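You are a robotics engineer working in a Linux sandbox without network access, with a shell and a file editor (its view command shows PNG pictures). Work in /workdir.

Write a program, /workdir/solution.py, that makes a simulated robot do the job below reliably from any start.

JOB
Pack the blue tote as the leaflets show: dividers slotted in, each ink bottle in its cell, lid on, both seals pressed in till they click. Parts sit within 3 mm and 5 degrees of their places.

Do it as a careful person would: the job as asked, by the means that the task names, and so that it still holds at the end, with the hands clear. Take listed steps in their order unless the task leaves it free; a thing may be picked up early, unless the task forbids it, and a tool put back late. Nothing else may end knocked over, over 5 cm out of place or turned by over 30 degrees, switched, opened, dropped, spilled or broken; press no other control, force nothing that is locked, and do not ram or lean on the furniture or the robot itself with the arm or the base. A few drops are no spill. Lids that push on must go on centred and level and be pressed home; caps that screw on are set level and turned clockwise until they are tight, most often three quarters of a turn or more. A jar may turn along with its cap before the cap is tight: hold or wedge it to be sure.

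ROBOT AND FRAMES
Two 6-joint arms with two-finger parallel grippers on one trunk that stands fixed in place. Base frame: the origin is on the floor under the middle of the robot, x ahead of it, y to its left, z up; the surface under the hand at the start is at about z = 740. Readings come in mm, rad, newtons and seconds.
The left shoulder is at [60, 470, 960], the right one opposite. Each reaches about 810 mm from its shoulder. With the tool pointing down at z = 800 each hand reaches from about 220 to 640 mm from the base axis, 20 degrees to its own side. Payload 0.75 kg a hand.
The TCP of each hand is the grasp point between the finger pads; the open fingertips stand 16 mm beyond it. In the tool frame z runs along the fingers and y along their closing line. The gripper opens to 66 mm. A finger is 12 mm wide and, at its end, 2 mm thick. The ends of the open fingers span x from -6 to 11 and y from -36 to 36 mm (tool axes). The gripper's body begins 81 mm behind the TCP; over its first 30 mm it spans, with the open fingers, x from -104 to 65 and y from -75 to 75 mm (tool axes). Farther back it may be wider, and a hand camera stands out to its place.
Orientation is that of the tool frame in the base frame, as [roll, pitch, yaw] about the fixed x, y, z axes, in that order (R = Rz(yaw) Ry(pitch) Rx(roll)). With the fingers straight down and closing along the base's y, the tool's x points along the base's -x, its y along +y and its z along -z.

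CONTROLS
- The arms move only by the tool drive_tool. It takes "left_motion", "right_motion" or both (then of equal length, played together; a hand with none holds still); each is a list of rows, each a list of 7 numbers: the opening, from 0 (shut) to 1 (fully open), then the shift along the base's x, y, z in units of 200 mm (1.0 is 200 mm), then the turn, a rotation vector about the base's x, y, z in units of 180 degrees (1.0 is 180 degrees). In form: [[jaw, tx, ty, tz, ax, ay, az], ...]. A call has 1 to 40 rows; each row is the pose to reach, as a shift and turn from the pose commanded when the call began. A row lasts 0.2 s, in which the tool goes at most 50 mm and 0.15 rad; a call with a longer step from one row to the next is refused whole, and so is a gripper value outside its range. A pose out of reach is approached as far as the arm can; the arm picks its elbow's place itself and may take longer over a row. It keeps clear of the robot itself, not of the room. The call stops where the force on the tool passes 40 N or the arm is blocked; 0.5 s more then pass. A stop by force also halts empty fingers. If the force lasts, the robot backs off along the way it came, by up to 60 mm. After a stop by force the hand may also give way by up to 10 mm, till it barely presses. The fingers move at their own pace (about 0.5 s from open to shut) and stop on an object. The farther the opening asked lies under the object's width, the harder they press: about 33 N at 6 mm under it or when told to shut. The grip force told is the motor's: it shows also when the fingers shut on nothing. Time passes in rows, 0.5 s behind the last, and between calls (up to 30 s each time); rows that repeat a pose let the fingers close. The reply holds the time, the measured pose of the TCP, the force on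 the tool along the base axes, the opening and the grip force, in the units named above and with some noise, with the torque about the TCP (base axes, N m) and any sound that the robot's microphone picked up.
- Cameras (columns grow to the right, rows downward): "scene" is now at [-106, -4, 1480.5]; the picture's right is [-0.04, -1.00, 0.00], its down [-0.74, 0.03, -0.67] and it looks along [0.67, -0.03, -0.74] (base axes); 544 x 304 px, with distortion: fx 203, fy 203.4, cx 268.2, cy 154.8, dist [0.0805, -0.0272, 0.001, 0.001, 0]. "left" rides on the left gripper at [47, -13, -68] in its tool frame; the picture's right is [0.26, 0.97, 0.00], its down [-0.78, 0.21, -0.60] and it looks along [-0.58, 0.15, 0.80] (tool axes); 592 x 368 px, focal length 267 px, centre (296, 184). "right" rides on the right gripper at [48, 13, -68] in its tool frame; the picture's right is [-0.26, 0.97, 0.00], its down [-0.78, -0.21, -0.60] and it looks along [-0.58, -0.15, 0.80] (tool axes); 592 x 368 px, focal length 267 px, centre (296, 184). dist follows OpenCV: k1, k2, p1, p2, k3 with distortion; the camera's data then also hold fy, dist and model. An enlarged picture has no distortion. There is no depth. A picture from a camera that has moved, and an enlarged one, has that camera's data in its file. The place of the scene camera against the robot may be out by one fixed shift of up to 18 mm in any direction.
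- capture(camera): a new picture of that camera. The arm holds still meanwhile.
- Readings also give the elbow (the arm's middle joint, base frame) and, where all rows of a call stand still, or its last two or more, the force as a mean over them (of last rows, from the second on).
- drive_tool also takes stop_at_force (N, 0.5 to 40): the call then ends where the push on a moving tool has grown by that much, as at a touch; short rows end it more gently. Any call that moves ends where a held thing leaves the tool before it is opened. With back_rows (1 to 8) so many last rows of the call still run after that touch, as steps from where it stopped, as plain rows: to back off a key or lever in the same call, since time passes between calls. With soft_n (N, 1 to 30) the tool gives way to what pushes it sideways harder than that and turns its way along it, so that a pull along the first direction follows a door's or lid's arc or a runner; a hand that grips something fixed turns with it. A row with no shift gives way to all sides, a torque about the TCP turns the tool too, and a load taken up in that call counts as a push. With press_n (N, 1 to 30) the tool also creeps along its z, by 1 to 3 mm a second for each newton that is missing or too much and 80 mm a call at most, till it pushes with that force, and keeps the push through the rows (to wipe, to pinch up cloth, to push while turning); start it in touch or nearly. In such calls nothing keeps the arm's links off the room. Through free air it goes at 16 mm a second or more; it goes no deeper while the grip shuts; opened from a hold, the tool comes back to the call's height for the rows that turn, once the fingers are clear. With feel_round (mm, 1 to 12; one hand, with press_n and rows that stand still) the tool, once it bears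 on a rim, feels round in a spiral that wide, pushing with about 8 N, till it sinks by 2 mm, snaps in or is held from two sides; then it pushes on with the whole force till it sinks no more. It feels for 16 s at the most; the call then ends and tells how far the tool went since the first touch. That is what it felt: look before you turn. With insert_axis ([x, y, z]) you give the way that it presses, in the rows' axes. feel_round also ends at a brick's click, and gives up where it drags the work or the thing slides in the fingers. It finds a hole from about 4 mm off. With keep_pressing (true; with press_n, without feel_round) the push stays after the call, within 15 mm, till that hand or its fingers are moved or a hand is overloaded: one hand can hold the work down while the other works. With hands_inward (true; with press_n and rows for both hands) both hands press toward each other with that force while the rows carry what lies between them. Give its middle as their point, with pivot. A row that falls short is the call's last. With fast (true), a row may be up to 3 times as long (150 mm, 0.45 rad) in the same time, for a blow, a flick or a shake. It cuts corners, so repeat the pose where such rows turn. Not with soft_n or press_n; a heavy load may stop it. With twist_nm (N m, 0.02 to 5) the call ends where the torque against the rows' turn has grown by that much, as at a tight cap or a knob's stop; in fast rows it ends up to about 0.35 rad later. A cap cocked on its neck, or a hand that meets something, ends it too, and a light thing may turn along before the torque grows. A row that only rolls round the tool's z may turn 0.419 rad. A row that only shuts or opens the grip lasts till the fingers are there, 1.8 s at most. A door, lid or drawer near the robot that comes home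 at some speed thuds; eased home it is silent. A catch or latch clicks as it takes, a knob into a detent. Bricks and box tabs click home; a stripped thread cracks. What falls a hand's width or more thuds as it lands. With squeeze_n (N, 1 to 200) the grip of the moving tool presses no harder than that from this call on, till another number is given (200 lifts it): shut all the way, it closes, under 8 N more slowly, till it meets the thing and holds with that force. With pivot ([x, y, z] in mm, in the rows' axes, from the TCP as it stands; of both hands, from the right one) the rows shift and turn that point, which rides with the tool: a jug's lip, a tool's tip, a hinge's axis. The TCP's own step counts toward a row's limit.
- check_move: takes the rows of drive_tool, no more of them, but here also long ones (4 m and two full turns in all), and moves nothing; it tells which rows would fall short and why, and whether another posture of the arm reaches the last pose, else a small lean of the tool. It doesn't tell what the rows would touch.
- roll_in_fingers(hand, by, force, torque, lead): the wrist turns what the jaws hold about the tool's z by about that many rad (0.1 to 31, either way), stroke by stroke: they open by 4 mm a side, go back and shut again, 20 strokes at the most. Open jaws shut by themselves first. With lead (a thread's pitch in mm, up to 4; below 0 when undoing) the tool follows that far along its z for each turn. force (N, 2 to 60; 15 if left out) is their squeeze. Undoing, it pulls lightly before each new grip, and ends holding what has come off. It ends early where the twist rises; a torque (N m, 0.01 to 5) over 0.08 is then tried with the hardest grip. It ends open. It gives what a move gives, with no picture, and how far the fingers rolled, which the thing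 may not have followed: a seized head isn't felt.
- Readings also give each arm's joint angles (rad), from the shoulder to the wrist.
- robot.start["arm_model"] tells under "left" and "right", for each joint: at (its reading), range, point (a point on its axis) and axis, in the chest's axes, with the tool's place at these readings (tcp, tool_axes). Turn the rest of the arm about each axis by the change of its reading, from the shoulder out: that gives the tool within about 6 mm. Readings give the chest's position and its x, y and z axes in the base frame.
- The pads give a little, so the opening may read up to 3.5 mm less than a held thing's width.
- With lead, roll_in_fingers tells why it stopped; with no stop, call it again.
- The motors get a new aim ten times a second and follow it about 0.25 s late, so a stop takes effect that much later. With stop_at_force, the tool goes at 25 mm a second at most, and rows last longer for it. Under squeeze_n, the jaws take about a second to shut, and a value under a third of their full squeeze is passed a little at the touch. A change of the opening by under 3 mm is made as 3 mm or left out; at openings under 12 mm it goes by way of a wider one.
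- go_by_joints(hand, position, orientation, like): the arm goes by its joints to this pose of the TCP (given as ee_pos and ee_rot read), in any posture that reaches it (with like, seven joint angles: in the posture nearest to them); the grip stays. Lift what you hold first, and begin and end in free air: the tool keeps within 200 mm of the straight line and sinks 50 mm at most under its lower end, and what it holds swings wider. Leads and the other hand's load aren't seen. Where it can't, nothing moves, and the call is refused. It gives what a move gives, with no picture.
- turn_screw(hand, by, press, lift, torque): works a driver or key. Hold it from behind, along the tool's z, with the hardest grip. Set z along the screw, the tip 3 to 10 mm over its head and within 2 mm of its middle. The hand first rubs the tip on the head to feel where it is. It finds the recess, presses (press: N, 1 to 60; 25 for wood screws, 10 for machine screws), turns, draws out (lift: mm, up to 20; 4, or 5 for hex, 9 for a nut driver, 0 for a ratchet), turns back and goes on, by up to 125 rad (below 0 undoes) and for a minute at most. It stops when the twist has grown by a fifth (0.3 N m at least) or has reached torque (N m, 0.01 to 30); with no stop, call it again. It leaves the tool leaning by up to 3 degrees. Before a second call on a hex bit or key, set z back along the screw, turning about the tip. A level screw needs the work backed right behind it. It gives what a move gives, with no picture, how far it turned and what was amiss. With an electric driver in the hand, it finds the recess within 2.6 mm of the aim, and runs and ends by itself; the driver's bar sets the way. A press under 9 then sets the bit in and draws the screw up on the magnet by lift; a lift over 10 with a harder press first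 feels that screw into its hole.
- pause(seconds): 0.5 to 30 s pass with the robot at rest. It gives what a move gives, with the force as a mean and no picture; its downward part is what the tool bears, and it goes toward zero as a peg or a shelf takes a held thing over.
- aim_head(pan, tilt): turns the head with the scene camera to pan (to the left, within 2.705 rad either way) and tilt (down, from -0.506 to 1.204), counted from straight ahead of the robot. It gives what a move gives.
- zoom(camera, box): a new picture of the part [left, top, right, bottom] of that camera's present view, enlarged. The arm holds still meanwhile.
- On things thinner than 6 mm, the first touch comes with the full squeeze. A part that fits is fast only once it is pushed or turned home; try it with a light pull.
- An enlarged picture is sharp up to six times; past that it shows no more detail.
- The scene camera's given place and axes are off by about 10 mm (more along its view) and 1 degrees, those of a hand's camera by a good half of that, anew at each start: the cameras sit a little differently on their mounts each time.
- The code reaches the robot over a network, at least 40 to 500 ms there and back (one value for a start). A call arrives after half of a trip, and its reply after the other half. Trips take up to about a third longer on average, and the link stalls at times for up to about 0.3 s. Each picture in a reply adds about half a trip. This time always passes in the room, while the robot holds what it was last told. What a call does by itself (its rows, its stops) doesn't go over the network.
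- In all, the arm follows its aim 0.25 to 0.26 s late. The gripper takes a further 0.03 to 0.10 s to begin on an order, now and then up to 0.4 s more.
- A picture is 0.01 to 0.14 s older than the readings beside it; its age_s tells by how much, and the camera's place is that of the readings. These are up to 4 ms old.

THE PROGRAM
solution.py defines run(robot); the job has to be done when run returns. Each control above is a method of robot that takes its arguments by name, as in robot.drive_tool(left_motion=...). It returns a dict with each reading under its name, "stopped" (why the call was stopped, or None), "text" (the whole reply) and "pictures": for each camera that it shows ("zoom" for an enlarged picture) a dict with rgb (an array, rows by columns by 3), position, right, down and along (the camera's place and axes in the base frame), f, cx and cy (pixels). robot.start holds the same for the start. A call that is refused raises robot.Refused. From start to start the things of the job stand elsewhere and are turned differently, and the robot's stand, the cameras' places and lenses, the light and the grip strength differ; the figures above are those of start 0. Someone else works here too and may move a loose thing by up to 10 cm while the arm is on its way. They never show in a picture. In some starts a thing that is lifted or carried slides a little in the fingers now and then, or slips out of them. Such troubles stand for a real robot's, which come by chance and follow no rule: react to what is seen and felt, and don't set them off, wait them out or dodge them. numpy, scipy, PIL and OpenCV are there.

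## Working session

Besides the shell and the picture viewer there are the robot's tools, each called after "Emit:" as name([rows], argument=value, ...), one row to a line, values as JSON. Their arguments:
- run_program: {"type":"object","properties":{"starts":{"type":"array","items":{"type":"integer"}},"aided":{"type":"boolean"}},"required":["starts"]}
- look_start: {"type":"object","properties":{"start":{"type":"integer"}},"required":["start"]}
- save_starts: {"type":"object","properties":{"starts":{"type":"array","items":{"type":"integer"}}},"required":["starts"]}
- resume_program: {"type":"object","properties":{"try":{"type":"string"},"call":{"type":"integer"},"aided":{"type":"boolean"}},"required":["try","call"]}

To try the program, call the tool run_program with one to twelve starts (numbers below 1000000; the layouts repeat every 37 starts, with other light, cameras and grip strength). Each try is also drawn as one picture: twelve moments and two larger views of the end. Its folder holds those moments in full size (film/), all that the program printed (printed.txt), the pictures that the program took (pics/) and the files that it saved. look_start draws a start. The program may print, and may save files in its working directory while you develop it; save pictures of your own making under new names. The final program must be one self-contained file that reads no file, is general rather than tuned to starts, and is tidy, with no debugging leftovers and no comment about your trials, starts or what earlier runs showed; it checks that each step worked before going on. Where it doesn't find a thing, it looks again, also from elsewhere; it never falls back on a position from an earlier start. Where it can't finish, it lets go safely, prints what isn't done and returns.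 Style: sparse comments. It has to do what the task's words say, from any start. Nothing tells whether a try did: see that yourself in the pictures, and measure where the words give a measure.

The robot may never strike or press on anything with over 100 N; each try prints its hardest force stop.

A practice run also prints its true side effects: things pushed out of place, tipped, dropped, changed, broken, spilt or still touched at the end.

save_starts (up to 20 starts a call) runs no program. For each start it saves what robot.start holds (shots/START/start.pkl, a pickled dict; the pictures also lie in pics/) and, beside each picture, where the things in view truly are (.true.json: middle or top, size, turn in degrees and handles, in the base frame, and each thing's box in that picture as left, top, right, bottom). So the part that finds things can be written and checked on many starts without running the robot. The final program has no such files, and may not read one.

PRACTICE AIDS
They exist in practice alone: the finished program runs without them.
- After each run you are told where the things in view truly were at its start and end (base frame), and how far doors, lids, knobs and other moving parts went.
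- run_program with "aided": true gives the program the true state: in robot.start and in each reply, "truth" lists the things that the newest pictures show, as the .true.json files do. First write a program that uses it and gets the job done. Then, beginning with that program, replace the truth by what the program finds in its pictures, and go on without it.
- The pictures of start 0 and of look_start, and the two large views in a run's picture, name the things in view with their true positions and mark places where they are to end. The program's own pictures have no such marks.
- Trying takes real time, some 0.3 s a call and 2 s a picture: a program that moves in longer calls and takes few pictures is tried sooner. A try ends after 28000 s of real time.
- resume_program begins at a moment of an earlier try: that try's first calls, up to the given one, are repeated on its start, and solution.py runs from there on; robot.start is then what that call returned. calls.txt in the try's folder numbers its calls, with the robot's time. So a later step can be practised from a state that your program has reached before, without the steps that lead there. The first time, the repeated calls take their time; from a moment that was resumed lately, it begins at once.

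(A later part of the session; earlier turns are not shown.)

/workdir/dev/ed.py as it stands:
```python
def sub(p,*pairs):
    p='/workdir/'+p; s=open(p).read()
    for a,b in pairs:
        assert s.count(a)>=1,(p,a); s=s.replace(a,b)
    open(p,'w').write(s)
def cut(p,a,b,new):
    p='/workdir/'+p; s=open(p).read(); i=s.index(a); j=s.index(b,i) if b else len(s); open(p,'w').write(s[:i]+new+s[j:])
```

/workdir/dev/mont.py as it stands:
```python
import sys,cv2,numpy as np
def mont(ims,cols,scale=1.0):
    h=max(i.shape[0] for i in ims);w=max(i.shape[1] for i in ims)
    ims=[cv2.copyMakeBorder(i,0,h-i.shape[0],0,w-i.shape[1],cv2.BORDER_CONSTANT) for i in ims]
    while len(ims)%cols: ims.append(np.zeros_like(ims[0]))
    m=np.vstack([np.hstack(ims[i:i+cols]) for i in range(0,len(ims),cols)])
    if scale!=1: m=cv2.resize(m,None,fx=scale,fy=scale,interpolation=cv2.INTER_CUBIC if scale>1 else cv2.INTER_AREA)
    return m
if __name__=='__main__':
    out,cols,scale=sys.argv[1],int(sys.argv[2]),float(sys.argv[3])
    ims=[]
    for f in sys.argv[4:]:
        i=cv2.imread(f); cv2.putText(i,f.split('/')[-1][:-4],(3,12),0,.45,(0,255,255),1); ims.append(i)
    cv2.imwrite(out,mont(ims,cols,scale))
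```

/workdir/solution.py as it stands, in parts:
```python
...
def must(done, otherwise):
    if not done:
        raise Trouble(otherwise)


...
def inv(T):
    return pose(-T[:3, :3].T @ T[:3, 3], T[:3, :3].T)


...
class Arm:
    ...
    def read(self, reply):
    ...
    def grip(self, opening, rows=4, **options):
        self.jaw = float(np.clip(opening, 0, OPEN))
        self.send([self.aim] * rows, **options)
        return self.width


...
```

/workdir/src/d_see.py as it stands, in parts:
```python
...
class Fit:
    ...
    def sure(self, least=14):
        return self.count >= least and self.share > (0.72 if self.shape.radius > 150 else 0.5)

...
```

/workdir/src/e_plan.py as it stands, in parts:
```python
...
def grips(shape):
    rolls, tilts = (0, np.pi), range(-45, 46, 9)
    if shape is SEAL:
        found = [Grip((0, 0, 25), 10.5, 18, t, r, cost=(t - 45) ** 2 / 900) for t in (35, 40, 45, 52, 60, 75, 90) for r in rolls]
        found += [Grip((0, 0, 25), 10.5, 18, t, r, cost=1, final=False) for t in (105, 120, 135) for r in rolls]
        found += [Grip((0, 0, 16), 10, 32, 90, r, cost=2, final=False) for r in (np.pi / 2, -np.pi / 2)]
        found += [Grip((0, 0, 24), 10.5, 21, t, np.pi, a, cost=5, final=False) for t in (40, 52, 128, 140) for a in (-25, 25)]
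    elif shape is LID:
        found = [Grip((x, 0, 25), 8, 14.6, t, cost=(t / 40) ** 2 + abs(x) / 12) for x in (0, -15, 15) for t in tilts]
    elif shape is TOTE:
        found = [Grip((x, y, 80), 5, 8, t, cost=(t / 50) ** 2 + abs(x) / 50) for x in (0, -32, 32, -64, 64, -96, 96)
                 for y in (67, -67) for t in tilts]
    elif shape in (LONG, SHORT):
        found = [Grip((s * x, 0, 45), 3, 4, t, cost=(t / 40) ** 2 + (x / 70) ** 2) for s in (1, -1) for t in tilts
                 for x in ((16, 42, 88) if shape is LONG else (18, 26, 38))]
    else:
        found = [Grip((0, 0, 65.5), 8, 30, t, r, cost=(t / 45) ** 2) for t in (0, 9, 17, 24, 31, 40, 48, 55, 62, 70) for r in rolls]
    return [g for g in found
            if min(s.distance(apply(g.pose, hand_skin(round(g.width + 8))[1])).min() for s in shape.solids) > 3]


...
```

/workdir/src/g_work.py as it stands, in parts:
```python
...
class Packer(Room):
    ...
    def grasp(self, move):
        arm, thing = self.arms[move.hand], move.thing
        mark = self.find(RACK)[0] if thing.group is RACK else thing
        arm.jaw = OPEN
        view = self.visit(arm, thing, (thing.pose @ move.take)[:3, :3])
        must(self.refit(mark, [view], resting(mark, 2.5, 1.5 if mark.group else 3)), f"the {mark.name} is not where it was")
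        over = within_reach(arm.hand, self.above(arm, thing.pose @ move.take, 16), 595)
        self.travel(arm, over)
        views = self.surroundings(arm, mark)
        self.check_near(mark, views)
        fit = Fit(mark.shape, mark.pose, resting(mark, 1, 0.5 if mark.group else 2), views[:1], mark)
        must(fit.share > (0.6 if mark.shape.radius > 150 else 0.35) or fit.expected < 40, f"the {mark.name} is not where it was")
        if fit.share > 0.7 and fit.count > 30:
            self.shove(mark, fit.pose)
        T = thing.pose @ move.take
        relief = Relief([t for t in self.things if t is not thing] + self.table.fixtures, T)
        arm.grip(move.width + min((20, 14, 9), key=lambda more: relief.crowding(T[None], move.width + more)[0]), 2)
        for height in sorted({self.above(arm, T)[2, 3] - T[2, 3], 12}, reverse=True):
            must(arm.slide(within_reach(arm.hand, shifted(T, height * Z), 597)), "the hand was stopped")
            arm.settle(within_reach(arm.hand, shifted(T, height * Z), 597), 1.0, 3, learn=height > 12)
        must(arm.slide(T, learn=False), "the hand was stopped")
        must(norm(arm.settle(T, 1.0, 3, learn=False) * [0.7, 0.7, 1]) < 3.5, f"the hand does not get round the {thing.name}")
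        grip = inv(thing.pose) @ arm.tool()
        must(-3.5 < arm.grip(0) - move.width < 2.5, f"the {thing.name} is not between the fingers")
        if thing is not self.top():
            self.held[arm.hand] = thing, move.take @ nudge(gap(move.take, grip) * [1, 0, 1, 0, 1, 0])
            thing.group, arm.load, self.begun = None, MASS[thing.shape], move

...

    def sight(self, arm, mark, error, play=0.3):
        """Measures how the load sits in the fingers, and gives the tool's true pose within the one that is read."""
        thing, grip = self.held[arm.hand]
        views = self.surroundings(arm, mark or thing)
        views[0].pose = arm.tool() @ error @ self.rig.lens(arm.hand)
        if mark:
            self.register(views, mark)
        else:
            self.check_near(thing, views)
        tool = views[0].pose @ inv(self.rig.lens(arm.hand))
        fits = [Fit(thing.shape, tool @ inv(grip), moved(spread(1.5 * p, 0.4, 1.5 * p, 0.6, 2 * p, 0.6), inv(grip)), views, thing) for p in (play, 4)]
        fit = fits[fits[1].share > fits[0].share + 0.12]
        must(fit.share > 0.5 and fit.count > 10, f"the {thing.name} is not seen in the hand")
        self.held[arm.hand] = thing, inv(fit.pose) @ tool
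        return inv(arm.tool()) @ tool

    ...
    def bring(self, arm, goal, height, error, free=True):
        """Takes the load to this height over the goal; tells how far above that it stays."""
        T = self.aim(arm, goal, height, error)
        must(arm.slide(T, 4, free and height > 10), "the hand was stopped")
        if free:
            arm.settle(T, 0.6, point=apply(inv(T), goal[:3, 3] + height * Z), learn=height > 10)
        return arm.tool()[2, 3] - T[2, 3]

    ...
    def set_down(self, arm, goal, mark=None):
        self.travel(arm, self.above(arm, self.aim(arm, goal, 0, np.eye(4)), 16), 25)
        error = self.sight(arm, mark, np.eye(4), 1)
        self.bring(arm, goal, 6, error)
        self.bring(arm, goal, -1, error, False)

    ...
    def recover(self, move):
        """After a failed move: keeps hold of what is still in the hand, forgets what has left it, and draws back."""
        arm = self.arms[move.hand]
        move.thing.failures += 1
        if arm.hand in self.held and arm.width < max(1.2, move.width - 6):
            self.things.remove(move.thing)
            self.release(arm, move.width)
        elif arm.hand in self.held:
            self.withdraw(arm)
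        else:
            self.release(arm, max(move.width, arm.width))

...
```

```bash
cd /workdir/dev; python - <<'E'
from ed import *
sub('src/e_plan.py',("for t in (105, 120, 135) for r in rolls]","for t in (105, 120, 135, 145) for r in rolls]"),
("for t in (40, 52, 128, 140) for a in (-25, 25)]","for t in (35, 50, 130, 145) for a in (-28, 28)]"))
sub('src/g_work.py',
("""        must(-3.5 < arm.grip(0) - move.width < 2.5, f""","""        must(max(1.2, 0.78 * move.width - 1) < arm.grip(0) < move.width + 3, f"""),
("arm.width < max(1.2, move.width - 6)","arm.width < max(1.2, 0.6 * move.width)"),
("""        must(fit.share > 0.5 and fit.count > 10, f"the {thing.name} is not seen in the hand")
        self.held[arm.hand] = thing, inv(fit.pose) @ tool
""","""        if fit.sure(10):
            self.held[arm.hand] = thing, inv(fit.pose) @ tool
        must(fit.sure(10) or not needed, f"the {thing.name} is not seen in the hand")
"""),
("def sight(self, arm, mark, error, play=0.3):","def sight(self, arm, mark, error, play=0.3, needed=True):"),
("error = self.sight(arm, mark, np.eye(4), 1)\n        self.bring(arm, goal, 6","error = self.sight(arm, mark, np.eye(4), 1, False)\n        self.bring(arm, goal, 6"))
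sub('src/d_see.py',("(0.72 if self.shape.radius > 150 else 0.5)","(0.7 if self.shape.radius > 150 else 0.5)"))
E
cd ..; python dev/build.py dev/x_common.py dev/x_spy.py dev/x_6.py; python -c "import ast;ast.parse(open('solution.py').read())"
```

```text
(no output)
```

Emit:
run_program(starts=[98,121,76,82,75,122,77], aided=true)

```text
start 98: the program ran to its end; ended at 595 s after 342 calls; force stops 0; side effects: none; picture: runs/026_start98/film.png
truly, at the start (base frame, mm): blue tote middle [560.0, -27.0, 783.0], turned -88.0 degrees; long divider middle [406.0, -54.0, 774.0], turned -100.0 degrees; short divider middle [384.0, 29.0, 774.0], turned -100.0 degrees; short divider middle [356.0, -124.0, 774.0], turned -100.0 degrees; short divider middle [349.0, 36.0, 774.0], turned -100.0 degrees; red ink bottle middle [468.0, 355.0, 776.0], turned -165.0 degrees; black ink bottle middle [383.0, 189.0, 776.0], turned -44.0 degrees; yellow ink bottle middle [681.0, 61.0, 776.0], turned -3.0 degrees; green ink bottle middle [332.0, 319.0, 776.0], turned 101.0 degrees; green ink bottle middle [526.0, 185.0, 776.0], turned -90.0 degrees; yellow ink bottle middle [546.0, 365.0, 776.0], turned -169.0 degrees; black ink bottle middle [641.0, 225.0, 776.0], turned 104.0 degrees; red ink bottle middle [515.0, 271.0, 776.0], turned -69.0 degrees; grey tote lid middle [492.0, -408.0, 757.0], turned -1.0 degrees; orange seal middle [465.0, -257.0, 749.0], turned -68.0 degrees; orange seal middle [292.0, -317.0, 749.0], turned 117.0 degrees
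truly, at the end (base frame, mm): blue tote middle [549.0, -171.0, 783.0], turned -80.0 degrees; long divider middle [548.0, -171.0, 770.0], turned -80.0 degrees; short divider middle [537.0, -108.0, 770.0], turned -170.0 degrees; short divider middle [559.0, -234.0, 770.0], turned -170.0 degrees; short divider middle [548.0, -171.0, 770.0], turned -170.0 degrees; red ink bottle middle [468.0, 355.0, 776.0], turned -165.0 degrees; black ink bottle middle [383.0, 189.0, 776.0], turned -44.0 degrees; yellow ink bottle middle [681.0, 61.0, 776.0], turned -3.0 degrees; green ink bottle middle [332.0, 319.0, 776.0], turned 101.0 degrees; green ink bottle middle [526.0, 185.0, 776.0], turned -90.0 degrees; yellow ink bottle middle [546.0, 365.0, 776.0], turned -169.0 degrees; black ink bottle middle [641.0, 225.0, 776.0], turned 104.0 degrees; red ink bottle middle [515.0, 271.0, 776.0], turned -69.0 degrees; grey tote lid middle [492.0, -408.0, 757.0], turned -1.0 degrees; orange seal middle [465.0, -257.0, 749.0], turned -68.0 degrees; orange seal middle [292.0, -317.0, 749.0], turned 117.0 degrees
trying again: the short divider does not sit in its place
trying again: the tote is not where it was
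stopped: the tote is not to be seen
undone 12

start 121: the program ran to its end; ended at 1823 s after 1045 calls; force stops 0; side effects: none; picture: runs/026_start121/film.png
truly, at the start (base frame, mm): blue tote middle [522.0, -148.0, 783.0], turned -98.0 degrees; long divider middle [382.0, -140.0, 774.0], turned -92.0 degrees; short divider middle [349.0, -61.0, 774.0], turned -92.0 degrees; short divider middle [344.0, -217.0, 774.0], turned -92.0 degrees; short divider middle [313.0, -59.0, 774.0], turned -92.0 degrees; red ink bottle middle [573.0, 298.0, 776.0], turned -37.0 degrees; black ink bottle middle [339.0, 69.0, 776.0], turned 2.0 degrees; yellow ink bottle middle [594.0, 80.0, 776.0], turned 9.0 degrees; green ink bottle middle [424.0, 223.0, 776.0], turned -75.0 degrees; green ink bottle middle [538.0, 174.0, 776.0], turned -33.0 degrees; yellow ink bottle middle [335.0, 190.0, 776.0], turned -112.0 degrees; black ink bottle middle [644.0, 168.0, 776.0], turned 52.0 degrees; red ink bottle middle [508.0, 80.0, 776.0], turned 150.0 degrees; grey tote lid middle [493.0, -599.0, 757.0], turned 11.0 degrees; orange seal middle [629.0, -392.0, 749.0], turned -82.0 degrees; orange seal middle [673.0, -141.0, 749.0], turned 84.0 degrees
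truly, at the end (base frame, mm): blue tote middle [487.0, -146.0, 783.0], turned -89.0 degrees; long divider middle [487.0, -146.0, 770.0], turned -89.0 degrees; short divider middle [487.0, -146.0, 770.0], turned -179.0 degrees; short divider middle [489.0, -210.0, 770.0], turned -179.0 degrees; red ink bottle middle [525.0, -244.0, 780.0], turned 11.0 degrees; yellow ink bottle middle [521.0, -109.0, 780.0], turned -18.0 degrees; green ink bottle middle [518.0, -45.0, 780.0], turned -104.0 degrees; green ink bottle middle [456.0, -247.0, 780.0], turned -17.0 degrees; yellow ink bottle middle [457.0, -177.0, 780.0], turned -82.0 degrees; red ink bottle middle [453.0, -47.0, 780.0], turned 150.0 degrees; grey tote lid middle [488.0, -147.0, 837.0], turned -89.0 degrees; orange seal middle [490.0, -293.0, 830.0], turned -60.0 degrees; orange seal middle [673.0, -141.0, 749.0], turned 84.0 degrees; seal holder middle [365.0, -355.0, 751.0], turned -90.0 degrees
trying again: the black bottle does not sit in its place
solution.py:1920: RuntimeWarning: invalid value encountered in arccos
  np.arccos(-T[2, 2]) / DEG, np.arccos(-G[2, 2]) / DEG)
CRASH

start 76: the program ran to its end; ended at 364 s after 265 calls; force stops 0; side effects: none; picture: runs/026_start76/film.png
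truly, at the start (base frame, mm): blue tote middle [540.0, 50.0, 783.0], turned -90.0 degrees; long divider middle [423.0, 57.0, 774.0], turned -96.0 degrees; short divider middle [395.0, 139.0, 774.0], turned -96.0 degrees; short divider middle [378.0, -16.0, 774.0], turned -96.0 degrees; short divider middle [360.0, 143.0, 774.0], turned -96.0 degrees; red ink bottle middle [605.0, 393.0, 776.0], turned 12.0 degrees; black ink bottle middle [339.0, 277.0, 776.0], turned -81.0 degrees; yellow ink bottle middle [657.0, 276.0, 776.0], turned 145.0 degrees; green ink bottle middle [561.0, 259.0, 776.0], turned -88.0 degrees; green ink bottle middle [661.0, 179.0, 776.0], turned 138.0 degrees; yellow ink bottle middle [422.0, 431.0, 776.0], turned 41.0 degrees; black ink bottle middle [526.0, 503.0, 776.0], turned 18.0 degrees; red ink bottle middle [508.0, 341.0, 776.0], turned -87.0 degrees; grey tote lid middle [499.0, -338.0, 757.0], turned -146.0 degrees; orange seal middle [289.0, 79.0, 749.0], turned 2.0 degrees; orange seal middle [543.0, -157.0, 749.0], turned 151.0 degrees
truly, at the end (base frame, mm): blue tote middle [521.0, 75.0, 783.0], turned -91.0 degrees; long divider middle [423.0, 57.0, 774.0], turned -96.0 degrees; short divider middle [395.0, 139.0, 774.0], turned -96.0 degrees; short divider middle [378.0, -16.0, 774.0], turned -96.0 degrees; short divider middle [360.0, 143.0, 774.0], turned -96.0 degrees; red ink bottle middle [605.0, 393.0, 776.0], turned 12.0 degrees; black ink bottle middle [339.0, 277.0, 776.0], turned -81.0 degrees; yellow ink bottle middle [657.0, 276.0, 776.0], turned 145.0 degrees; green ink bottle middle [561.0, 259.0, 776.0], turned -88.0 degrees; green ink bottle middle [661.0, 179.0, 776.0], turned 138.0 degrees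; yellow ink bottle middle [422.0, 431.0, 776.0], turned 41.0 degrees; black ink bottle middle [526.0, 503.0, 776.0], turned 18.0 degrees; red ink bottle middle [508.0, 341.0, 776.0], turned -87.0 degrees; grey tote lid middle [499.0, -338.0, 757.0], turned -146.0 degrees; orange seal middle [289.0, 79.0, 749.0], turned 2.0 degrees; orange seal middle [543.0, -157.0, 749.0], turned 151.0 degrees
trying again: the rack is not where it was
trying again: the rack is not where it was
trying again: the rack is not where it was
trying again: the rack is not where it was
trying again: the rack is not where it was
trying again: the rack is not where it was
trying again: the rack is not where it was
trying again: the rack is not where it was
stopped: the long divider could not be handled
undone 15

start 82: the program ran to its end; ended at 1260 s after 780 calls; force stops 4, the hardest at 40 N; side effects: none; picture: runs/026_start82/film.png
truly, at the start (base frame, mm): blue tote middle [535.0, -85.0, 783.0], turned -84.0 degrees; long divider middle [411.0, -61.0, 774.0], turned -90.0 degrees; short divider middle [374.0, 17.0, 774.0], turned -90.0 degrees; short divider middle [375.0, -139.0, 774.0], turned -90.0 degrees; short divider middle [338.0, 17.0, 774.0], turned -90.0 degrees; red ink bottle middle [431.0, 185.0, 776.0], turned 125.0 degrees; black ink bottle middle [533.0, 211.0, 776.0], turned -75.0 degrees; yellow ink bottle middle [646.0, 151.0, 776.0], turned -158.0 degrees; green ink bottle middle [319.0, 144.0, 776.0], turned -141.0 degrees; green ink bottle middle [542.0, 352.0, 776.0], turned 23.0 degrees; yellow ink bottle middle [310.0, 264.0, 776.0], turned -111.0 degrees; black ink bottle middle [412.0, 367.0, 776.0], turned 72.0 degrees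; red ink bottle middle [632.0, 345.0, 776.0], turned 55.0 degrees; grey tote lid middle [464.0, -432.0, 757.0], turned -9.0 degrees; orange seal middle [352.0, -298.0, 749.0], turned 150.0 degrees; orange seal middle [451.0, -305.0, 749.0], turned 4.0 degrees
truly, at the end (base frame, mm): blue tote middle [554.0, -116.0, 783.0], turned -82.0 degrees; long divider middle [554.0, -116.0, 770.0], turned -81.0 degrees; short divider middle [373.0, 23.0, 774.0], turned -89.0 degrees; short divider middle [554.0, -116.0, 770.0], turned 9.0 degrees; short divider middle [564.0, -180.0, 770.0], turned -171.0 degrees; red ink bottle middle [431.0, 185.0, 776.0], turned 125.0 degrees; black ink bottle middle [533.0, 211.0, 776.0], turned -75.0 degrees; yellow ink bottle middle [646.0, 151.0, 776.0], turned -158.0 degrees; green ink bottle middle [319.0, 144.0, 776.0], turned -141.0 degrees; green ink bottle middle [542.0, 352.0, 776.0], turned 23.0 degrees; yellow ink bottle middle [310.0, 264.0, 776.0], turned -111.0 degrees; black ink bottle middle [412.0, 367.0, 776.0], turned 72.0 degrees; red ink bottle middle [632.0, 345.0, 776.0], turned 55.0 degrees; grey tote lid middle [464.0, -432.0, 757.0], turned -9.0 degrees; orange seal middle [352.0, -298.0, 749.0], turned 150.0 degrees; orange seal middle [451.0, -305.0, 749.0], turned 4.0 degrees
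trying again: the short divider does not sit in its place
trying again: the short divider does not go in
trying again: the short divider does not go in
trying again: the tote is not where it was
trying again: the short divider does not go in
trying again: the tote is not where it was
trying again: the hand was stopped
trying again: the hand was stopped
trying again: the tote is not where it was
stopped: the short divider could not be handled
undone 13

start 75: the program ran to its end; ended at 1841 s after 1115 calls; force stops 28, the hardest at 51 N; side effects: tote ink0 is still touched; tote is still touched; picture: runs/026_start75/film.png
truly, at the start (base frame, mm): blue tote middle [540.0, -50.0, 783.0], turned -90.0 degrees; long divider middle [420.0, 31.0, 774.0], turned -93.0 degrees; short divider middle [388.0, 111.0, 774.0], turned -93.0 degrees; short divider middle [380.0, -45.0, 774.0], turned -93.0 degrees; short divider middle [352.0, 113.0, 774.0], turned -93.0 degrees; red ink bottle middle [519.0, 309.0, 776.0], turned 166.0 degrees; black ink bottle middle [495.0, 202.0, 776.0], turned -90.0 degrees; yellow ink bottle middle [660.0, 37.0, 776.0], turned 164.0 degrees; green ink bottle middle [426.0, 300.0, 776.0], turned -40.0 degrees; green ink bottle middle [332.0, 411.0, 776.0], turned 168.0 degrees; yellow ink bottle middle [338.0, 240.0, 776.0], turned -126.0 degrees; black ink bottle middle [608.0, 293.0, 776.0], turned 151.0 degrees; red ink bottle middle [570.0, 184.0, 776.0], turned -83.0 degrees; grey tote lid middle [467.0, -401.0, 757.0], turned 3.0 degrees; orange seal middle [347.0, -148.0, 749.0], turned -8.0 degrees; orange seal middle [575.0, -263.0, 749.0], turned 80.0 degrees
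truly, at the end (base frame, mm): blue tote middle [546.0, 102.0, 783.0], turned -96.0 degrees; long divider middle [547.0, 102.0, 770.0], turned -96.0 degrees; short divider middle [554.0, 166.0, 770.0], turned 174.0 degrees; short divider middle [540.0, 38.0, 770.0], turned 174.0 degrees; short divider middle [547.0, 102.0, 770.0], turned 174.0 degrees; red ink bottle middle [517.0, 301.0, 797.0], turned 173.0 degrees; black ink bottle middle [517.0, 139.0, 780.0], turned -77.0 degrees; yellow ink bottle middle [512.0, 75.0, 780.0], turned 128.0 degrees; green ink bottle middle [426.0, 300.0, 776.0], turned -40.0 degrees; green ink bottle middle [588.0, 195.0, 780.0], turned 43.0 degrees; yellow ink bottle middle [583.0, 132.0, 780.0], turned -172.0 degrees; black ink bottle middle [608.0, 293.0, 776.0], turned 151.0 degrees; red ink bottle middle [529.0, 197.0, 780.0], turned -103.0 degrees; grey tote lid middle [467.0, -401.0, 757.0], turned 3.0 degrees; orange seal middle [347.0, -148.0, 749.0], turned -8.0 degrees; orange seal middle [492.0, -530.0, 749.0], turned 41.0 degrees
trying again: the tote is not where it was
trying again: the red bottle does not sit in its place
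trying again: the arm was stopped
trying again: the red bottle does not go in
trying again: the hand was stopped
trying again: the hand was stopped
trying again: the red bottle is not seen in the hand
trying again: the hand was stopped
trying again: the hand was stopped
trying again: the hand was stopped
trying again: the red bottle is not seen in the hand
stopped: the red bottle could not be handled
undone 7

start 122: the program ran to its end; ended at 3324 s after 2098 calls; force stops 0; side effects: tote seal block was pushed out of place; picture: runs/026_start122/film.png
truly, at the start (base frame, mm): blue tote middle [648.0, -161.0, 783.0], turned 78.0 degrees; long divider middle [441.0, -117.0, 774.0], turned -86.0 degrees; short divider middle [400.0, -41.0, 774.0], turned -86.0 degrees; short divider middle [410.0, -197.0, 774.0], turned -86.0 degrees; short divider middle [364.0, -43.0, 774.0], turned -86.0 degrees; red ink bottle middle [617.0, 119.0, 776.0], turned -5.0 degrees; black ink bottle middle [456.0, 346.0, 776.0], turned 68.0 degrees; yellow ink bottle middle [719.0, 140.0, 776.0], turned -17.0 degrees; green ink bottle middle [722.0, 338.0, 776.0], turned 123.0 degrees; green ink bottle middle [530.0, 101.0, 776.0], turned 67.0 degrees; yellow ink bottle middle [519.0, 255.0, 776.0], turned -51.0 degrees; black ink bottle middle [646.0, 252.0, 776.0], turned -17.0 degrees; red ink bottle middle [410.0, 244.0, 776.0], turned 64.0 degrees; grey tote lid middle [505.0, -496.0, 757.0], turned -9.0 degrees; orange seal middle [506.0, -250.0, 749.0], turned -63.0 degrees; orange seal middle [386.0, -362.0, 749.0], turned -160.0 degrees
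truly, at the end (base frame, mm): blue tote middle [536.0, -220.0, 783.0], turned 103.0 degrees; long divider middle [536.0, -219.0, 770.0], turned 103.0 degrees; short divider middle [536.0, -219.0, 770.0], turned -167.0 degrees; short divider middle [522.0, -157.0, 770.0], turned -167.0 degrees; short divider middle [551.0, -281.0, 770.0], turned 13.0 degrees; red ink bottle middle [592.0, -300.0, 780.0], turned 28.0 degrees; black ink bottle middle [496.0, -193.0, 780.0], turned 66.0 degrees; yellow ink bottle middle [563.0, -176.0, 780.0], turned -19.0 degrees; green ink bottle middle [531.0, -319.0, 780.0], turned 49.0 degrees; green ink bottle middle [549.0, -114.0, 780.0], turned -8.0 degrees; yellow ink bottle middle [512.0, -255.0, 780.0], turned -36.0 degrees; black ink bottle middle [577.0, -238.0, 780.0], turned -17.0 degrees; red ink bottle middle [485.0, -128.0, 780.0], turned 62.0 degrees; grey tote lid middle [504.0, -554.0, 757.0], turned 15.0 degrees; orange seal middle [469.0, -648.0, 749.0], turned 99.0 degrees; orange seal middle [369.0, -510.0, 749.0], turned -94.0 degrees
trying again: the short divider does not sit in its place
trying again: the short divider does not go in
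trying again: the short divider does not go in
trying again: the short divider does not go in
trying again: the short divider does not sit in its place
trying again: the short divider does not sit in its place
trying again: the short divider does not go in
trying again: the short divider does not sit in its place
trying again: the short divider does not sit in its place
trying again: the short divider does not sit in its place
trying again: the black bottle does not sit in its place
trying again: the red bottle is not seen in the hand
trying again: the red bottle is not seen in the hand
trying again: the red bottle is not seen in the hand
trying again: the red bottle is not seen in the hand
trying again: the red bottle does not sit in its place
trying again: the yellow bottle does not sit in its place
trying again: the hand does not get round the tote
trying again: the hand does not get round the tote
trying again: the hand does not get round the tote
stopped: the tote is not to be seen
undone 4

start 77: the program ran to its end; ended at 1309 s after 734 calls; force stops 4, the hardest at 40 N; side effects: none; picture: runs/026_start77/film.png
truly, at the start (base frame, mm): blue tote middle [483.0, 61.0, 783.0], turned -93.0 degrees; long divider middle [354.0, 44.0, 774.0], turned -93.0 degrees; short divider middle [322.0, 124.0, 774.0], turned -93.0 degrees; short divider middle [315.0, -32.0, 774.0], turned -93.0 degrees; short divider middle [286.0, 126.0, 774.0], turned -93.0 degrees; red ink bottle middle [303.0, 257.0, 776.0], turned -96.0 degrees; black ink bottle middle [445.0, 382.0, 776.0], turned -103.0 degrees; yellow ink bottle middle [632.0, 202.0, 776.0], turned 176.0 degrees; green ink bottle middle [318.0, 463.0, 776.0], turned 171.0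 degrees; green ink bottle middle [476.0, 493.0, 776.0], turned 122.0 degrees; yellow ink bottle middle [537.0, 272.0, 776.0], turned 96.0 degrees; black ink bottle middle [574.0, 351.0, 776.0], turned -75.0 degrees; red ink bottle middle [565.0, 503.0, 776.0], turned -18.0 degrees; grey tote lid middle [449.0, -331.0, 757.0], turned 2.0 degrees; orange seal middle [513.0, -147.0, 749.0], turned -47.0 degrees; orange seal middle [435.0, -190.0, 749.0], turned 122.0 degrees
truly, at the end (base frame, mm): blue tote middle [493.0, 40.0, 783.0], turned -95.0 degrees; long divider middle [494.0, 39.0, 770.0], turned -95.0 degrees; short divider middle [329.0, 113.0, 774.0], turned -91.0 degrees; short divider middle [298.0, -43.0, 764.0], turned -91.0 degrees; short divider middle [499.0, 103.0, 770.0], turned -5.0 degrees; red ink bottle middle [303.0, 257.0, 776.0], turned -96.0 degrees; black ink bottle middle [445.0, 382.0, 776.0], turned -103.0 degrees; yellow ink bottle middle [632.0, 202.0, 776.0], turned 176.0 degrees; green ink bottle middle [318.0, 463.0, 776.0], turned 171.0 degrees; green ink bottle middle [476.0, 493.0, 776.0], turned 122.0 degrees; yellow ink bottle middle [537.0, 272.0, 776.0], turned 96.0 degrees; black ink bottle middle [574.0, 351.0, 776.0], turned -75.0 degrees; red ink bottle middle [565.0, 503.0, 776.0], turned -18.0 degrees; grey tote lid middle [449.0, -331.0, 757.0], turned 2.0 degrees; orange seal middle [513.0, -147.0, 749.0], turned -47.0 degrees; orange seal middle [435.0, -190.0, 749.0], turned 122.0 degrees
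trying again: the short divider does not sit in its place
trying again: the tote is not where it was
solution.py:649: RuntimeWarning: divide by zero encountered in divide
  trust = np.minimum(1, 25 / np.bincount(source))[source]
trying again: the hand was stopped
trying again: the hand was stopped
trying again: the short divider does not go in
trying again: the short divider does not go in
trying again: the short divider does not go in
trying again: the short divider does not go in
trying again: the hand was stopped
stopped: the short divider could not be handled
undone 14
```

```bash
cd /workdir; grep -v "^   fit\|^   grip\|^   bring" runs/026_start77/log.txt | cut -c1-170 | head -30; awk '/MOVE.*short/{n++} n==2' runs/026_start77/log.txt | cut -c1-150 | head -42
```

```text
CAL left True 15 [-0.1  0.5 -0.8 -0.4 -0.2 -0.9]
CAL right True 29 [-0.9 -0.2  0.4  1.4  0.3  0.6]
MOVE left tote [484.  59.]->[470.  80.] place None cost 0.1 tilt 8,8 cpu 16 lacking []
   TRUE tote [-3.  1.  0.] tilt 0 yaw 0.0 tote [467.0, 81.0, 783.0] -98.0
CHECKPOINT 78 t 171.0
MOVE left long divider [356.  43.]->[468.  79.] place 0 cost 0.6 tilt 9,9 cpu 1 lacking []
   TRUE long divider [-1.  -0.1  0. ] tilt 0 yaw 0.0 tote [466.0, 81.0, 783.0] -98.0
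CHECKPOINT 127 t 253.2
MOVE left short divider [287. 125.]->[477. 142.] place 2 cost 0.2 tilt 9,8 cpu 1 lacking []
TROUBLE the short divider does not sit in its place
CHECKPOINT 177 t 340.9
MOVE left short divider [314. -33.]->[468.  79.] place 1 cost 0.4 tilt 9,8 cpu 1 lacking []
TROUBLE the tote is not where it was
CHECKPOINT 242 t 450.8
MOVE left short divider [326. 497.]->[460.  82.] place 1 cost 0.4 tilt 5,8 cpu 1 lacking []
  STOP 272 stopped in row 14 (left hand): the force on the tool passed its limit at 40 N (the readings are from after the stop); the commanded pose is now the measured on
TROUBLE the hand was stopped
CHECKPOINT 275 t 519.4
SEARCH ['short divider'] -> ['short divider']
MOVE left short divider [294. 498.]->[465.  72.] place 1 cost 0.4 tilt 35,8 cpu 4 lacking ['short divider']
  STOP 330 stopped in row 14 (left hand): the force on the tool passed its limit at 40 N (the readings are from after the stop); the commanded pose is now the measured on
TROUBLE the hand was stopped
CHECKPOINT 333 t 616.2
MOVE left short divider [283. 498.]->[496. 120.] place 2 cost 0.7 tilt 45,8 cpu 1 lacking ['short divider']
TROUBLE the short divider does not go in
CHECKPOINT 417 t 758.0
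MOVE left short divider [276. 499.]->[493. 123.] place 2 cost 0.7 tilt 51,8 cpu 1 lacking ['short divider']
TROUBLE the short divider does not go in
CHECKPOINT 494 t 889.1
MOVE left short divider [277. 500.]->[493. 121.] place 2 cost 0.7 tilt 52,8 cpu 1 lacking ['short divider']
MOVE left short divider [314. -33.]->[468.  79.] place 1 cost 0.4 tilt 9,8 cpu 1 lacking []
   fit39 rack l n[53] s0.93 d[-0.3 -0.  -0.2  0.   0.   0.1] sd[0.4 0.3 0.4 0.1 0.1 0.2]
   fit40 rack l n[44] s0.96 d[-0.  -0.3  0.  -0.   0.  -0.1] sd[0.3 0.2 0.2 0.1 0.1 0.1]
   grip 24.2
   grip 2.8
   fit41 tote l n[22] s1.00 d[ 0.  -1.   0.8  0.  -0.2 -0.1] sd[0.3 0.4 0.1 0.2 0.1 0.3]
   fit42 tote s n[282] s1.00 d[-0.  0.  0. -0.  0. -0.] sd[0.2 0.5 0.5 0.1 0.1 0.1]
   fit43 short  l+s n[23, 50] s0.99 d[ 0.6 -0.1  1.7  0.2 -0.2  0. ] sd[0.4 0.1 0.6 0.1 0.6 0.2]
   fit44 short  l+s n[25, 37] s0.85 d[10.8 -0.1  2.   0.2 -0.9 -0.1] sd[0.1 0.2 0.6 0.1 0.3 0.2]
   bring h90 miss[-0.   0.2 -1.5] F[-2.5  2.9 -1.4] true[  1.1  -0.8 118. ] tilt0
   bring h65 miss[ 0.1 -0.1 -0.1] F[-6.8  7.1 -2.2] true[ 0.3 -2.  94. ] tilt0
   fit45 tote l n[8] s1.00 d[-1.  -0.7 -0.7  0.   0.1 -0. ] sd[1.1 0.4 0.7 0.2 0.2 0.3]
   fit46 tote s n[255] s1.00 d[-0.  0. -0. -0. -0. -0.] sd[0.2 0.5 0.5 0.1 0.1 0.1]
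   fit47 short  l+s n[24, 21] s0.74 d[-0.2  0.1  0.6  0.2  0.1  0.2] sd[0.5 0.1 0.4 0.1 0.5 0.2]
   fit48 short  l+s n[22, 34] s0.93 d[ 5.4 -0.7  4.8  0.8 -0.7  0.2] sd[0.3 0.2 0.5 0.1 0.7 0.2]
   bring h65 miss[0.2 0.7 1. ] F[-3.5  5.1 -1.4] true[ 0.8  1.1 90. ] tilt1
   bring h44 miss[ 1.2 -0.2 -1.1] F[ 6.3 -6.1  0.4] true[ 0.  0. 67.] tilt1
   fit49 tote l n[3] s0.50 d[-0.  -0.5  0.   0.  -0.  -0.1] sd[1.5 0.3 1.  0.2 0.2 0.3]
   fit50 tote s n[243] s1.00 d[ 1.2  2.9 -0.4 -0.1 -0.1 -0. ] sd[0.2 0.5 0.5 0.1 0.1 0.1]
   fit51 short  l+s n[23, 3] s0.65 d[-0.  -0.2 -0.3  0.1  0.1 -0.3] sd[0.3 0.1 0.5 0.1 0.5 0.2]
   fit52 short  l+s n[25, 11] s0.95 d[  3.    0.2 -11.    1.8  -3.1  -0.1] sd[0.8 0.2 1.3 0.1 1.7 0.2]
   bring h90 miss[ 0.9 -1.2 -2.3] F[ 5.1 -5.8 -0.9] true[ -1.3   1.8 124. ] tilt5
   fit53 tote l n[35] s0.88 d[-0.1  1.9  0.1 -0.   0.   0.3] sd[0.3 0.3 0.1 0.2 0.2 0.2]
   fit54 tote s n[299] s1.00 d[ 1.4  4.  -0.7 -0.1 -0.1 -0.1] sd[0.2 0.5 0.5 0.1 0.1 0.1]
   fit55 short  l+s n[23, 58] s0.83 d[ 2.7 -0.4  4.6 -0.4  0.1 -0.5] sd[0.1 0.1 0.5 0.1 0.4 0.1]
   fit56 short  l+s n[21, 66] s0.91 d[-7.6 -0.6  4.3  0.6  1.4 -0.2] sd[0.4 0.1 0.6 0.1 0.7 0.1]
   bring h90 miss[-0.2  0.1 -0.6] F[ 1.7 -2.9 -1.2] true[ -0.2   8.1 121. ] tilt5
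   bring h65 miss[2.5 0.4 2. ] F[-3.1  4.6  4. ] true[ 0.5  3.1 96. ] tilt16
   fit57 tote l n[10] s0.83 d[ 0.3  3.8  0.2 -0.1 -0.  -0. ] sd[1.1 0.3 0.8 0.2 0.2 0.2]
   fit58 tote s n[142] s0.56 d[ 1.5  2.4 -0.6 -0.  -0.2 -0.9] sd[0.2 0.6 0.6 0.2 0.2 0.1]
TROUBLE the tote is not where it was
CHECKPOINT 242 t 450.8
```

```bash
cd /workdir/runs/026_start77/fits; python /workdir/dev/mont.py /workdir/dev/m.png 2 0.8 43_0.jpg 43_1.jpg 47_0.jpg 47_1.jpg 48_0.jpg 48_1.jpg
```

```text
(no output)
```

View /workdir/dev/m.png

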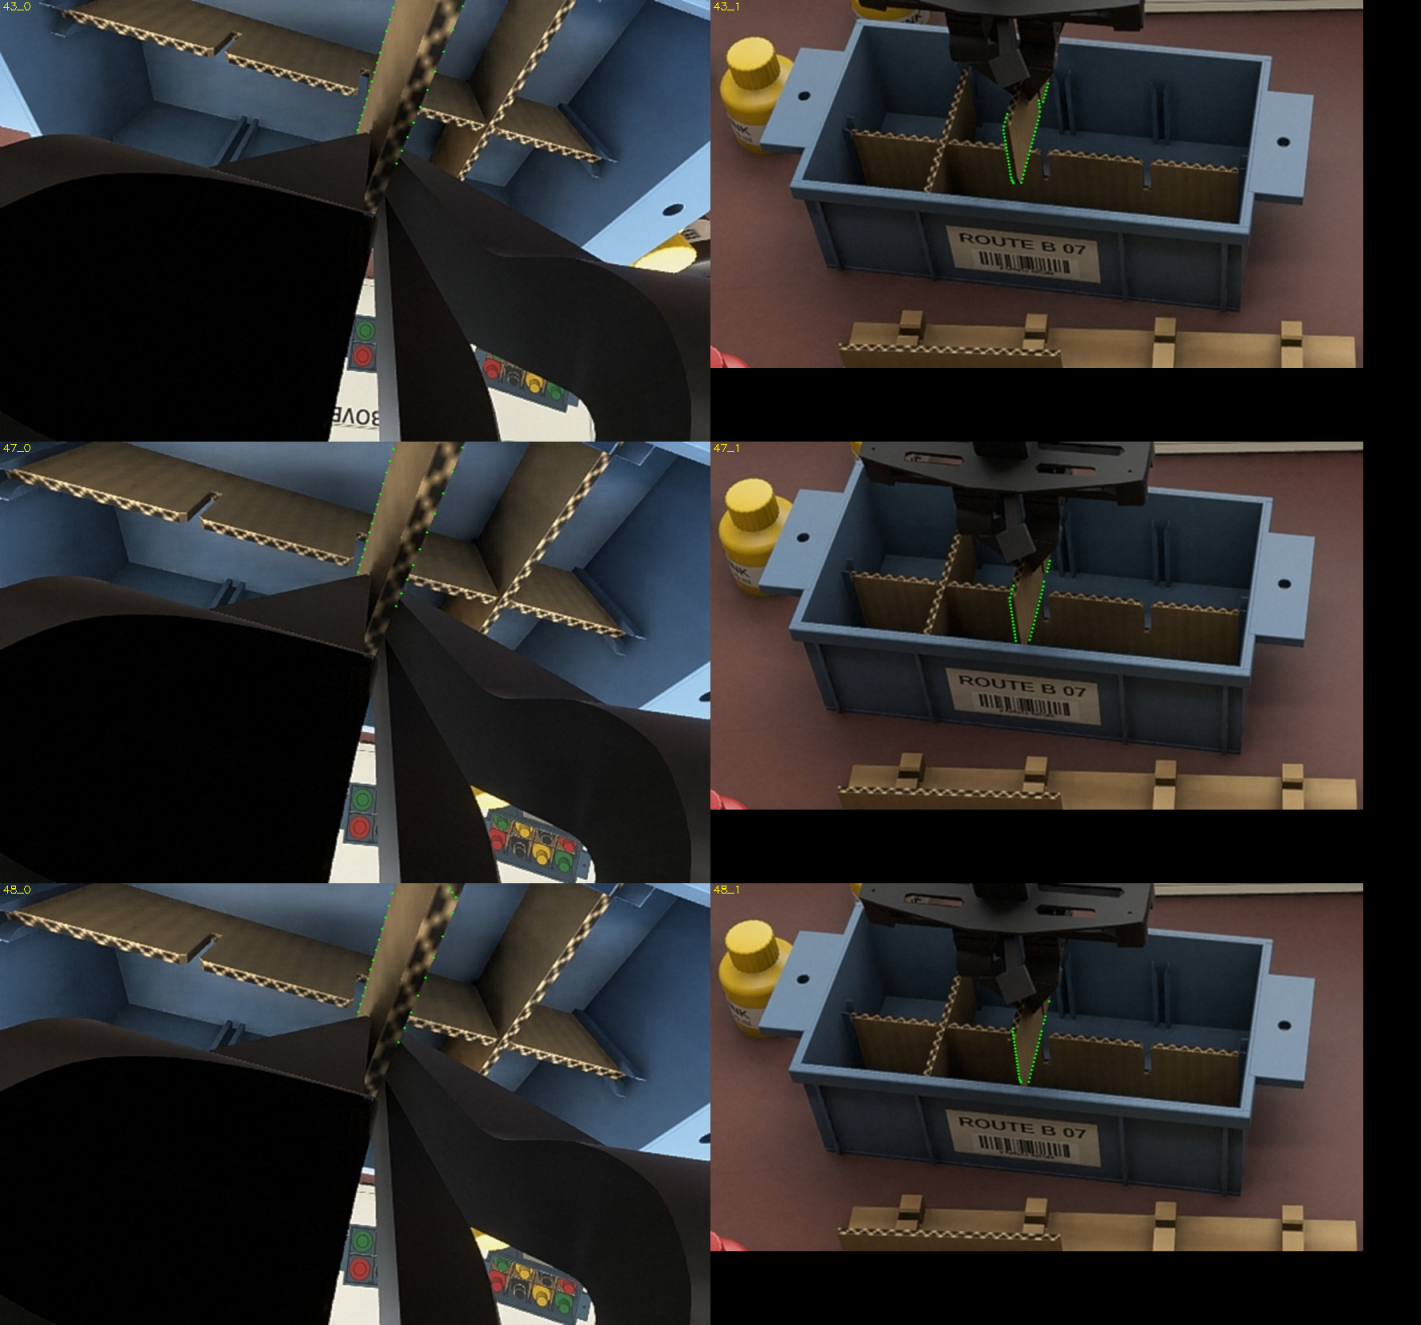

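```bash
cd /workdir; for s in 77 98 82 121 75; do echo == $s; grep -B8 -m1 "does not sit" runs/026_start$s/log.txt | grep -v grip | cut -c1-130; done; echo == 76; grep -v "^   grip" runs/026_start76/log.txt | cut -c1-150 | sed -n 3,16p; echo == 121; tail -12 runs/026_start121/log.txt | cut -c1-170
```

```text
== 77
   fit34 short  l+s n[23, 55] s0.87 d[-0.   0.   0.3  0.2  0.7  0.2] sd[0.2 0.1 0.5 0.1 0.6 0.2]
   bring h0 miss[-0.1  0.5  0.1] F[-6.2  5.  -0.6] true[63.6  0.5 30. ] tilt0
   fit35 tote l n[37] s0.95 d[ 1.4 -1.3 -0.4  0.3 -0.  -0.1] sd[0.9 0.9 0.5 0.2 0.2 0.3]
   fit36 tote s n[271] s1.00 d[-0.   0.1  0.  -0.  -0.  -0. ] sd[0.2 0.5 0.5 0.1 0.1 0.1]
   fit37 short  l+s n[33, 15] s0.63 d[-0.1  1.7 -1.9 -0.2  0.   0.3] sd[0.9 0.2 0.7 0.2 0.5 0.2]
   fit38 short  l+s n[41, 35] s0.79 d[ 8.4  2.5  3.  -0.5  1.9  0. ] sd[0.5 0.2 0.9 0.2 0.9 0.2]
TROUBLE the short divider does not sit in its place
== 98
   fit70 short  r+s n[30, 13] s0.93 d[-0.  -0.  -0.  -0.   0.3 -0. ] sd[0.1 0.1 0.4 0.1 0.7 0.2]
   bring h0 miss[-0.1 -0.1 -0.3] F[-8.  -6.7 -0.5] true[63.   0.5 30. ] tilt0
   fit71 tote r n[41] s1.00 d[ 2.   2.4  0.4 -0.2 -0.   0.1] sd[0.7 0.7 0.6 0.2 0.2 0.2]
   fit72 tote s n[152] s1.00 d[-0.   0.4 -0.4 -0.   0.   0.2] sd[0.3 0.6 0.6 0.2 0.1 0.1]
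   fit73 short  r+s n[41, 16] s1.00 d[-0.2  1.4 -2.4  0.3 -0.1  0. ] sd[0.9 0.1 0.3 0.2 0.5 0.1]
   fit74 short  r+s n[38, 16] s0.96 d[-1.4  1.5 -2.5  0.5 -0.7  0.1] sd[1.2 0.1 0.3 0.3 0.8 0.1]
TROUBLE the short divider does not sit in its place
== 82
   fit50 short  r+s n[23, 0] s0.92 d[-0.8  0.   0.2  0.1 -0.5 -0. ] sd[2.2 0.2 1.9 0.2 2.7 0.3]
   bring h0 miss[1.5 0.9 3.5] F[-2.9 -3.   1.2] true[ 0.1  1.  34. ] tilt0
   fit51 tote r n[35] s1.00 d[-0.   1.2 -0.6 -0.2 -0.1  0.2] sd[1.5 0.7 0.7 0.2 0.2 0.2]
   fit52 tote s n[189] s1.00 d[ 0.8 -1.5  0.1  0.  -0.  -0.2] sd[0.2 0.5 0.5 0.1 0.2 0.1]
   fit53 short  r+s n[40, 0] s0.83 d[-1.4 -2.2 -0.5 -0.2  0.  -0.5] sd[0.3 0.2 0.9 0.3 0.6 0.1]
   fit54 short  r+s n[37, 0] s0.93 d[-2.  -2.2 -1.6 -0.   0.1 -0.5] sd[3.9 0.6 4.3 0.5 2.8 0.4]
TROUBLE the short divider does not sit in its place
== 121
   fit190 black  l+s n[63, 21] s0.88 d[ 0.5 -0.7  0.2 -0.7 -0.5  0. ] sd[0.1 0.1 0.1 0.2 0.2 0.6]
   bring h2 miss[ 0.5 -0.2  0.6] F[ 0.3 -1.4 -0.7] true[-31.2 -34.7  43. ] tilt2
   fit191 tote l n[67] s0.97 d[ 0.1 -0.7 -0.1  0.1  0.   0. ] sd[1.3 1.  0.3 0.2 0.1 0.3]
   fit192 tote s n[238] s1.00 d[ 0.2 -0.5  0.1 -0.  -0.   0.1] sd[0.1 0.5 0.4 0.1 0.2 0.1]
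   fit193 black  l+s n[48, 10] s0.77 d[-0.9 -2.5  0.1  0.6 -0.1  0. ] sd[0.1 0.1 0.1 0.3 0.2 0.4]
   fit194 black  l+s n[50, 10] s0.82 d[-0.9 -2.4  0.   1.  -0.1 -0. ] sd[0.1 0.1 0.1 0.3 0.2 2. ]
TROUBLE the black bottle does not sit in its place
== 75
   fit144 red bo l+s n[49, 45] s0.70 d[-0.1  0.1  0.3  0.2 -0.2 -0. ] sd[0.1 0.1 0.2 0.2 0.3 0.6]
   bring h2 miss[-0.5  1.  -0.3] F[ 2.  -0.4 -1.1] true[97.5 32.7 42. ] tilt1
   fit145 tote l n[134] s0.99 d[ 0.2 -1.9  0.2 -0.  -0.1  0.2] sd[0.1 0.2 0.2 0.2 0.1 0.1]
   fit146 tote s n[270] s1.00 d[ 0.1  0.   0.  -0.  -0.   0. ] sd[0.2 0.6 0.5 0.1 0.2 0.2]
   fit147 red bo l+s n[58, 19] s0.72 d[ 0.8  2.3  0.7 -0.9 -0.5  0. ] sd[0.1 0.1 0.2 0.3 0.2 0.4]
   fit148 red bo l+s n[56, 19] s0.70 d[ 0.9  2.2  0.7 -1.3 -0.5 -0. ] sd[0.1 0.2 0.2 0.4 0.2 2. ]
TROUBLE the red bottle does not sit in its place
== 76
SEARCH ['rack', 'long divider', 'short divider'] -> ['long divider', 'short divider']
SEARCH ['long divider', 'short divider'] -> ['short divider']
MOVE left tote [538.  50.]->[520.  80.] place None cost 0.3 tilt 17,18 cpu 32 lacking ['short divider']
   fit1 tote l n[225] s1.00 d[ 0.4 -0.2 -0.1 -0.  -0.1  0. ] sd[0.8 0.1 0.2 0.1 0.1 0.1]
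   fit2 tote l n[117] s0.94 d[ 0.1 -0.  -0.3 -0.  -0.   0. ] sd[0.8 0.2 0.3 0.1 0.1 0.1]
   TRUE tote [ 1. -5.  0.] tilt 0 yaw 0.0 tote [521.0, 75.0, 783.0] -91.0
CHECKPOINT 193 t 310.0
MOVE left long divider [403. -94.]->[519.  74.] place 0 cost 3.1 tilt 8,8 cpu 1 lacking ['short divider']
   fit3 rack s n[34] s0.51 d[-0.1  6.7  0.3 -0.   0.   0.1] sd[0.4 0.4 0.6 0.1 0.1 0.2]
TROUBLE the rack is not where it was
CHECKPOINT 201 t 315.1
MOVE left long divider [403. -94.]->[519.  74.] place 0 cost 3.1 tilt 8,8 cpu 1 lacking ['short divider']
   fit4 rack s n[30] s0.45 d[-0.1  6.7  0.2 -0.   0.   0.2] sd[0.5 0.4 0.6 0.1 0.1 0.2]
TROUBLE the rack is not where it was
== 121
  File "solution.py", line 1753, in work
    move = self.next_move()
  File "solution.py", line 1948, in next_move
    R.say('MOVE', describe(m), 'cpu %.0f' % (time.process_time() - t0), 'lacking', [x.name for x in s.lacking()]); R.verbose = 1
                  ~~~~~~~~^^^
  File "solution.py", line 1919, in describe
    return '%s %s %s->%s place %s cost %.1f tilt %d,%d' % (m.hand, m.thing.name, m.thing.pose[:2, 3].round(), m.goal[:2, 3].round(), m.place, m.cost,
           ~~~~~~~~~~~~~~~~~~~~~~~~~~~~~~~~~~~~~~~~~~~~~^~~~~~~~~~~~~~~~~~~~~~~~~~~~~~~~~~~~~~~~~~~~~~~~~~~~~~~~~~~~~~~~~~~~~~~~~~~~~~~~~~~~~~~~~~~~~
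                                                           np.arccos(-T[2, 2]) / DEG, np.arccos(-G[2, 2]) / DEG)
                                                           ~~~~~~~~~~~~~~~~~~~~~~~~~~~~~~~~~~~~~~~~~~~~~~~~~~~~~
ValueError: cannot convert float NaN to integer
```

```bash
cd /workdir; grep -h "TRUE.*bottle" runs/026_start{121,75,122}/log.txt | cut -c9-60 | awk '{$1=$1};1' | tr '\n' ';' | sed 's/ bottle//g; s/yaw[^;]*//g'; echo; tail -22 runs/026_start98/log.txt | cut -c1-150 | head -14; cd runs/026_start76; ls pics | grep png | sed -n '18,32p' | tr '\n' ' '; python /workdir/dev/mont.py /workdir/dev/m.png 3 0.8 $(ls pics/*.png | sed -n '24,26p') ../026_start98/film/11*.png $(ls ../026_start98/pics/*.png | tail -2)
```

```text
green [ 5. -1. -0.3] tilt 0 ;yellow [ 4. -1. -0.3] tilt 0 ;red [ 7. -3. -0.3] tilt 0 ;black [-0.6 -0.8 -0.3] tilt 0 ;red [-0. -0.4 -0.3] tilt 0 ;yellow [-0.2 -1.9 -0.3] tilt 0 ;green [ 0.4 -0.5 -0.3] tilt 0 ;yellow [ 0.3 -1.1 -0.3] tilt 0 ;black [ 0.7 -1.2 -0.3] tilt 0 ;red [-0.9 -0.6 -0.3] tilt 0 ;green [ 5. -1. -0.3] tilt 0 ;green [-1.4 1.4 -0.3] tilt 0 ;red [ 0. -2. -0.3] tilt 0 ;black [-1. 0. -0.3] tilt 0 ;yellow [ 1. -4. -0.3] tilt 0 ;black [ 1.3 0.3 -0.3] tilt 0 ;yellow [ 1.3 -1.1 -0.3] tilt 0 ;yellow [ 0.8 -1.8 -0.3] tilt 0 ;green [ 0.3 0.5 -0.3] tilt 0 ;green [-2. 5. -0.3] tilt 0 ;yellow [-4. 5. -0.3] tilt 0 ;red [-2. 5. -0.3] tilt 0 ;yellow [ 0.4 2. -0.3] tilt 0 ;red [-0.1 0.2 -0.3] tilt 0 ;green [-0.9 -0.8 -0.3] tilt 0 ;black [-0.5 0.9 -0.3] tilt 0 ;green [ 0.3 -0.8 -0.3] tilt 0 ;red [-1.4 0.1 -0.3] tilt 0 ;yellow [-3. 4. -0.3] tilt 0 ;yellow [-0.8 -1.4 -0.3] tilt 0 ;
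CHECKPOINT 255 t 459.9
MOVE right short divider [ 545. -108.]->[ 543. -107.] place 2 cost 2.9 tilt 8,9 cpu 1 lacking []
   fit75 short  r n[52] s0.85 d[-2.4 -0.8  0.1  1.  -0.  -0.1] sd[0.4 0.1 0.5 0.3 0.1 0.1]
   fit76 short  r n[45] s0.83 d[ 0.5 -0.4  0.1  0.2  0.   0.1] sd[0.2 0.1 0.5 0.2 0.1 0.1]
   grip 24.1
   grip 3.0
   fit77 tote r n[8] s0.19 d[-4.1 -0.3 -1.3 -0.   0.1  0. ] sd[0.6 1.5 0.9 0.2 0.2 0.2]
   fit78 tote s n[34] s0.17 d[ 0.7  0.7 -0.2 -0.   0.1  0.1] sd[0.5 0.8 0.8 0.2 0.2 0.2]
TROUBLE the tote is not where it was
CHECKPOINT 283 t 511.2
SEARCH ['tote', 'lid'] -> ['tote', 'lid']
STOPPED the tote is not to be seen ution.py", line 1947, in next_move
    t0 = time.process_time(); m = nm(s)
                                  ~~^^^
039_right.png 042_right.png 045_right.png 047_right.png 050_right.png 053_zoom.png 054_zoom.png 055_zoom.png 056_zoom.png 057_zoom.png 058_zoom.png 059_zoom.png 060_zoom.png 061_zoom.png 062_zoom.png 
```

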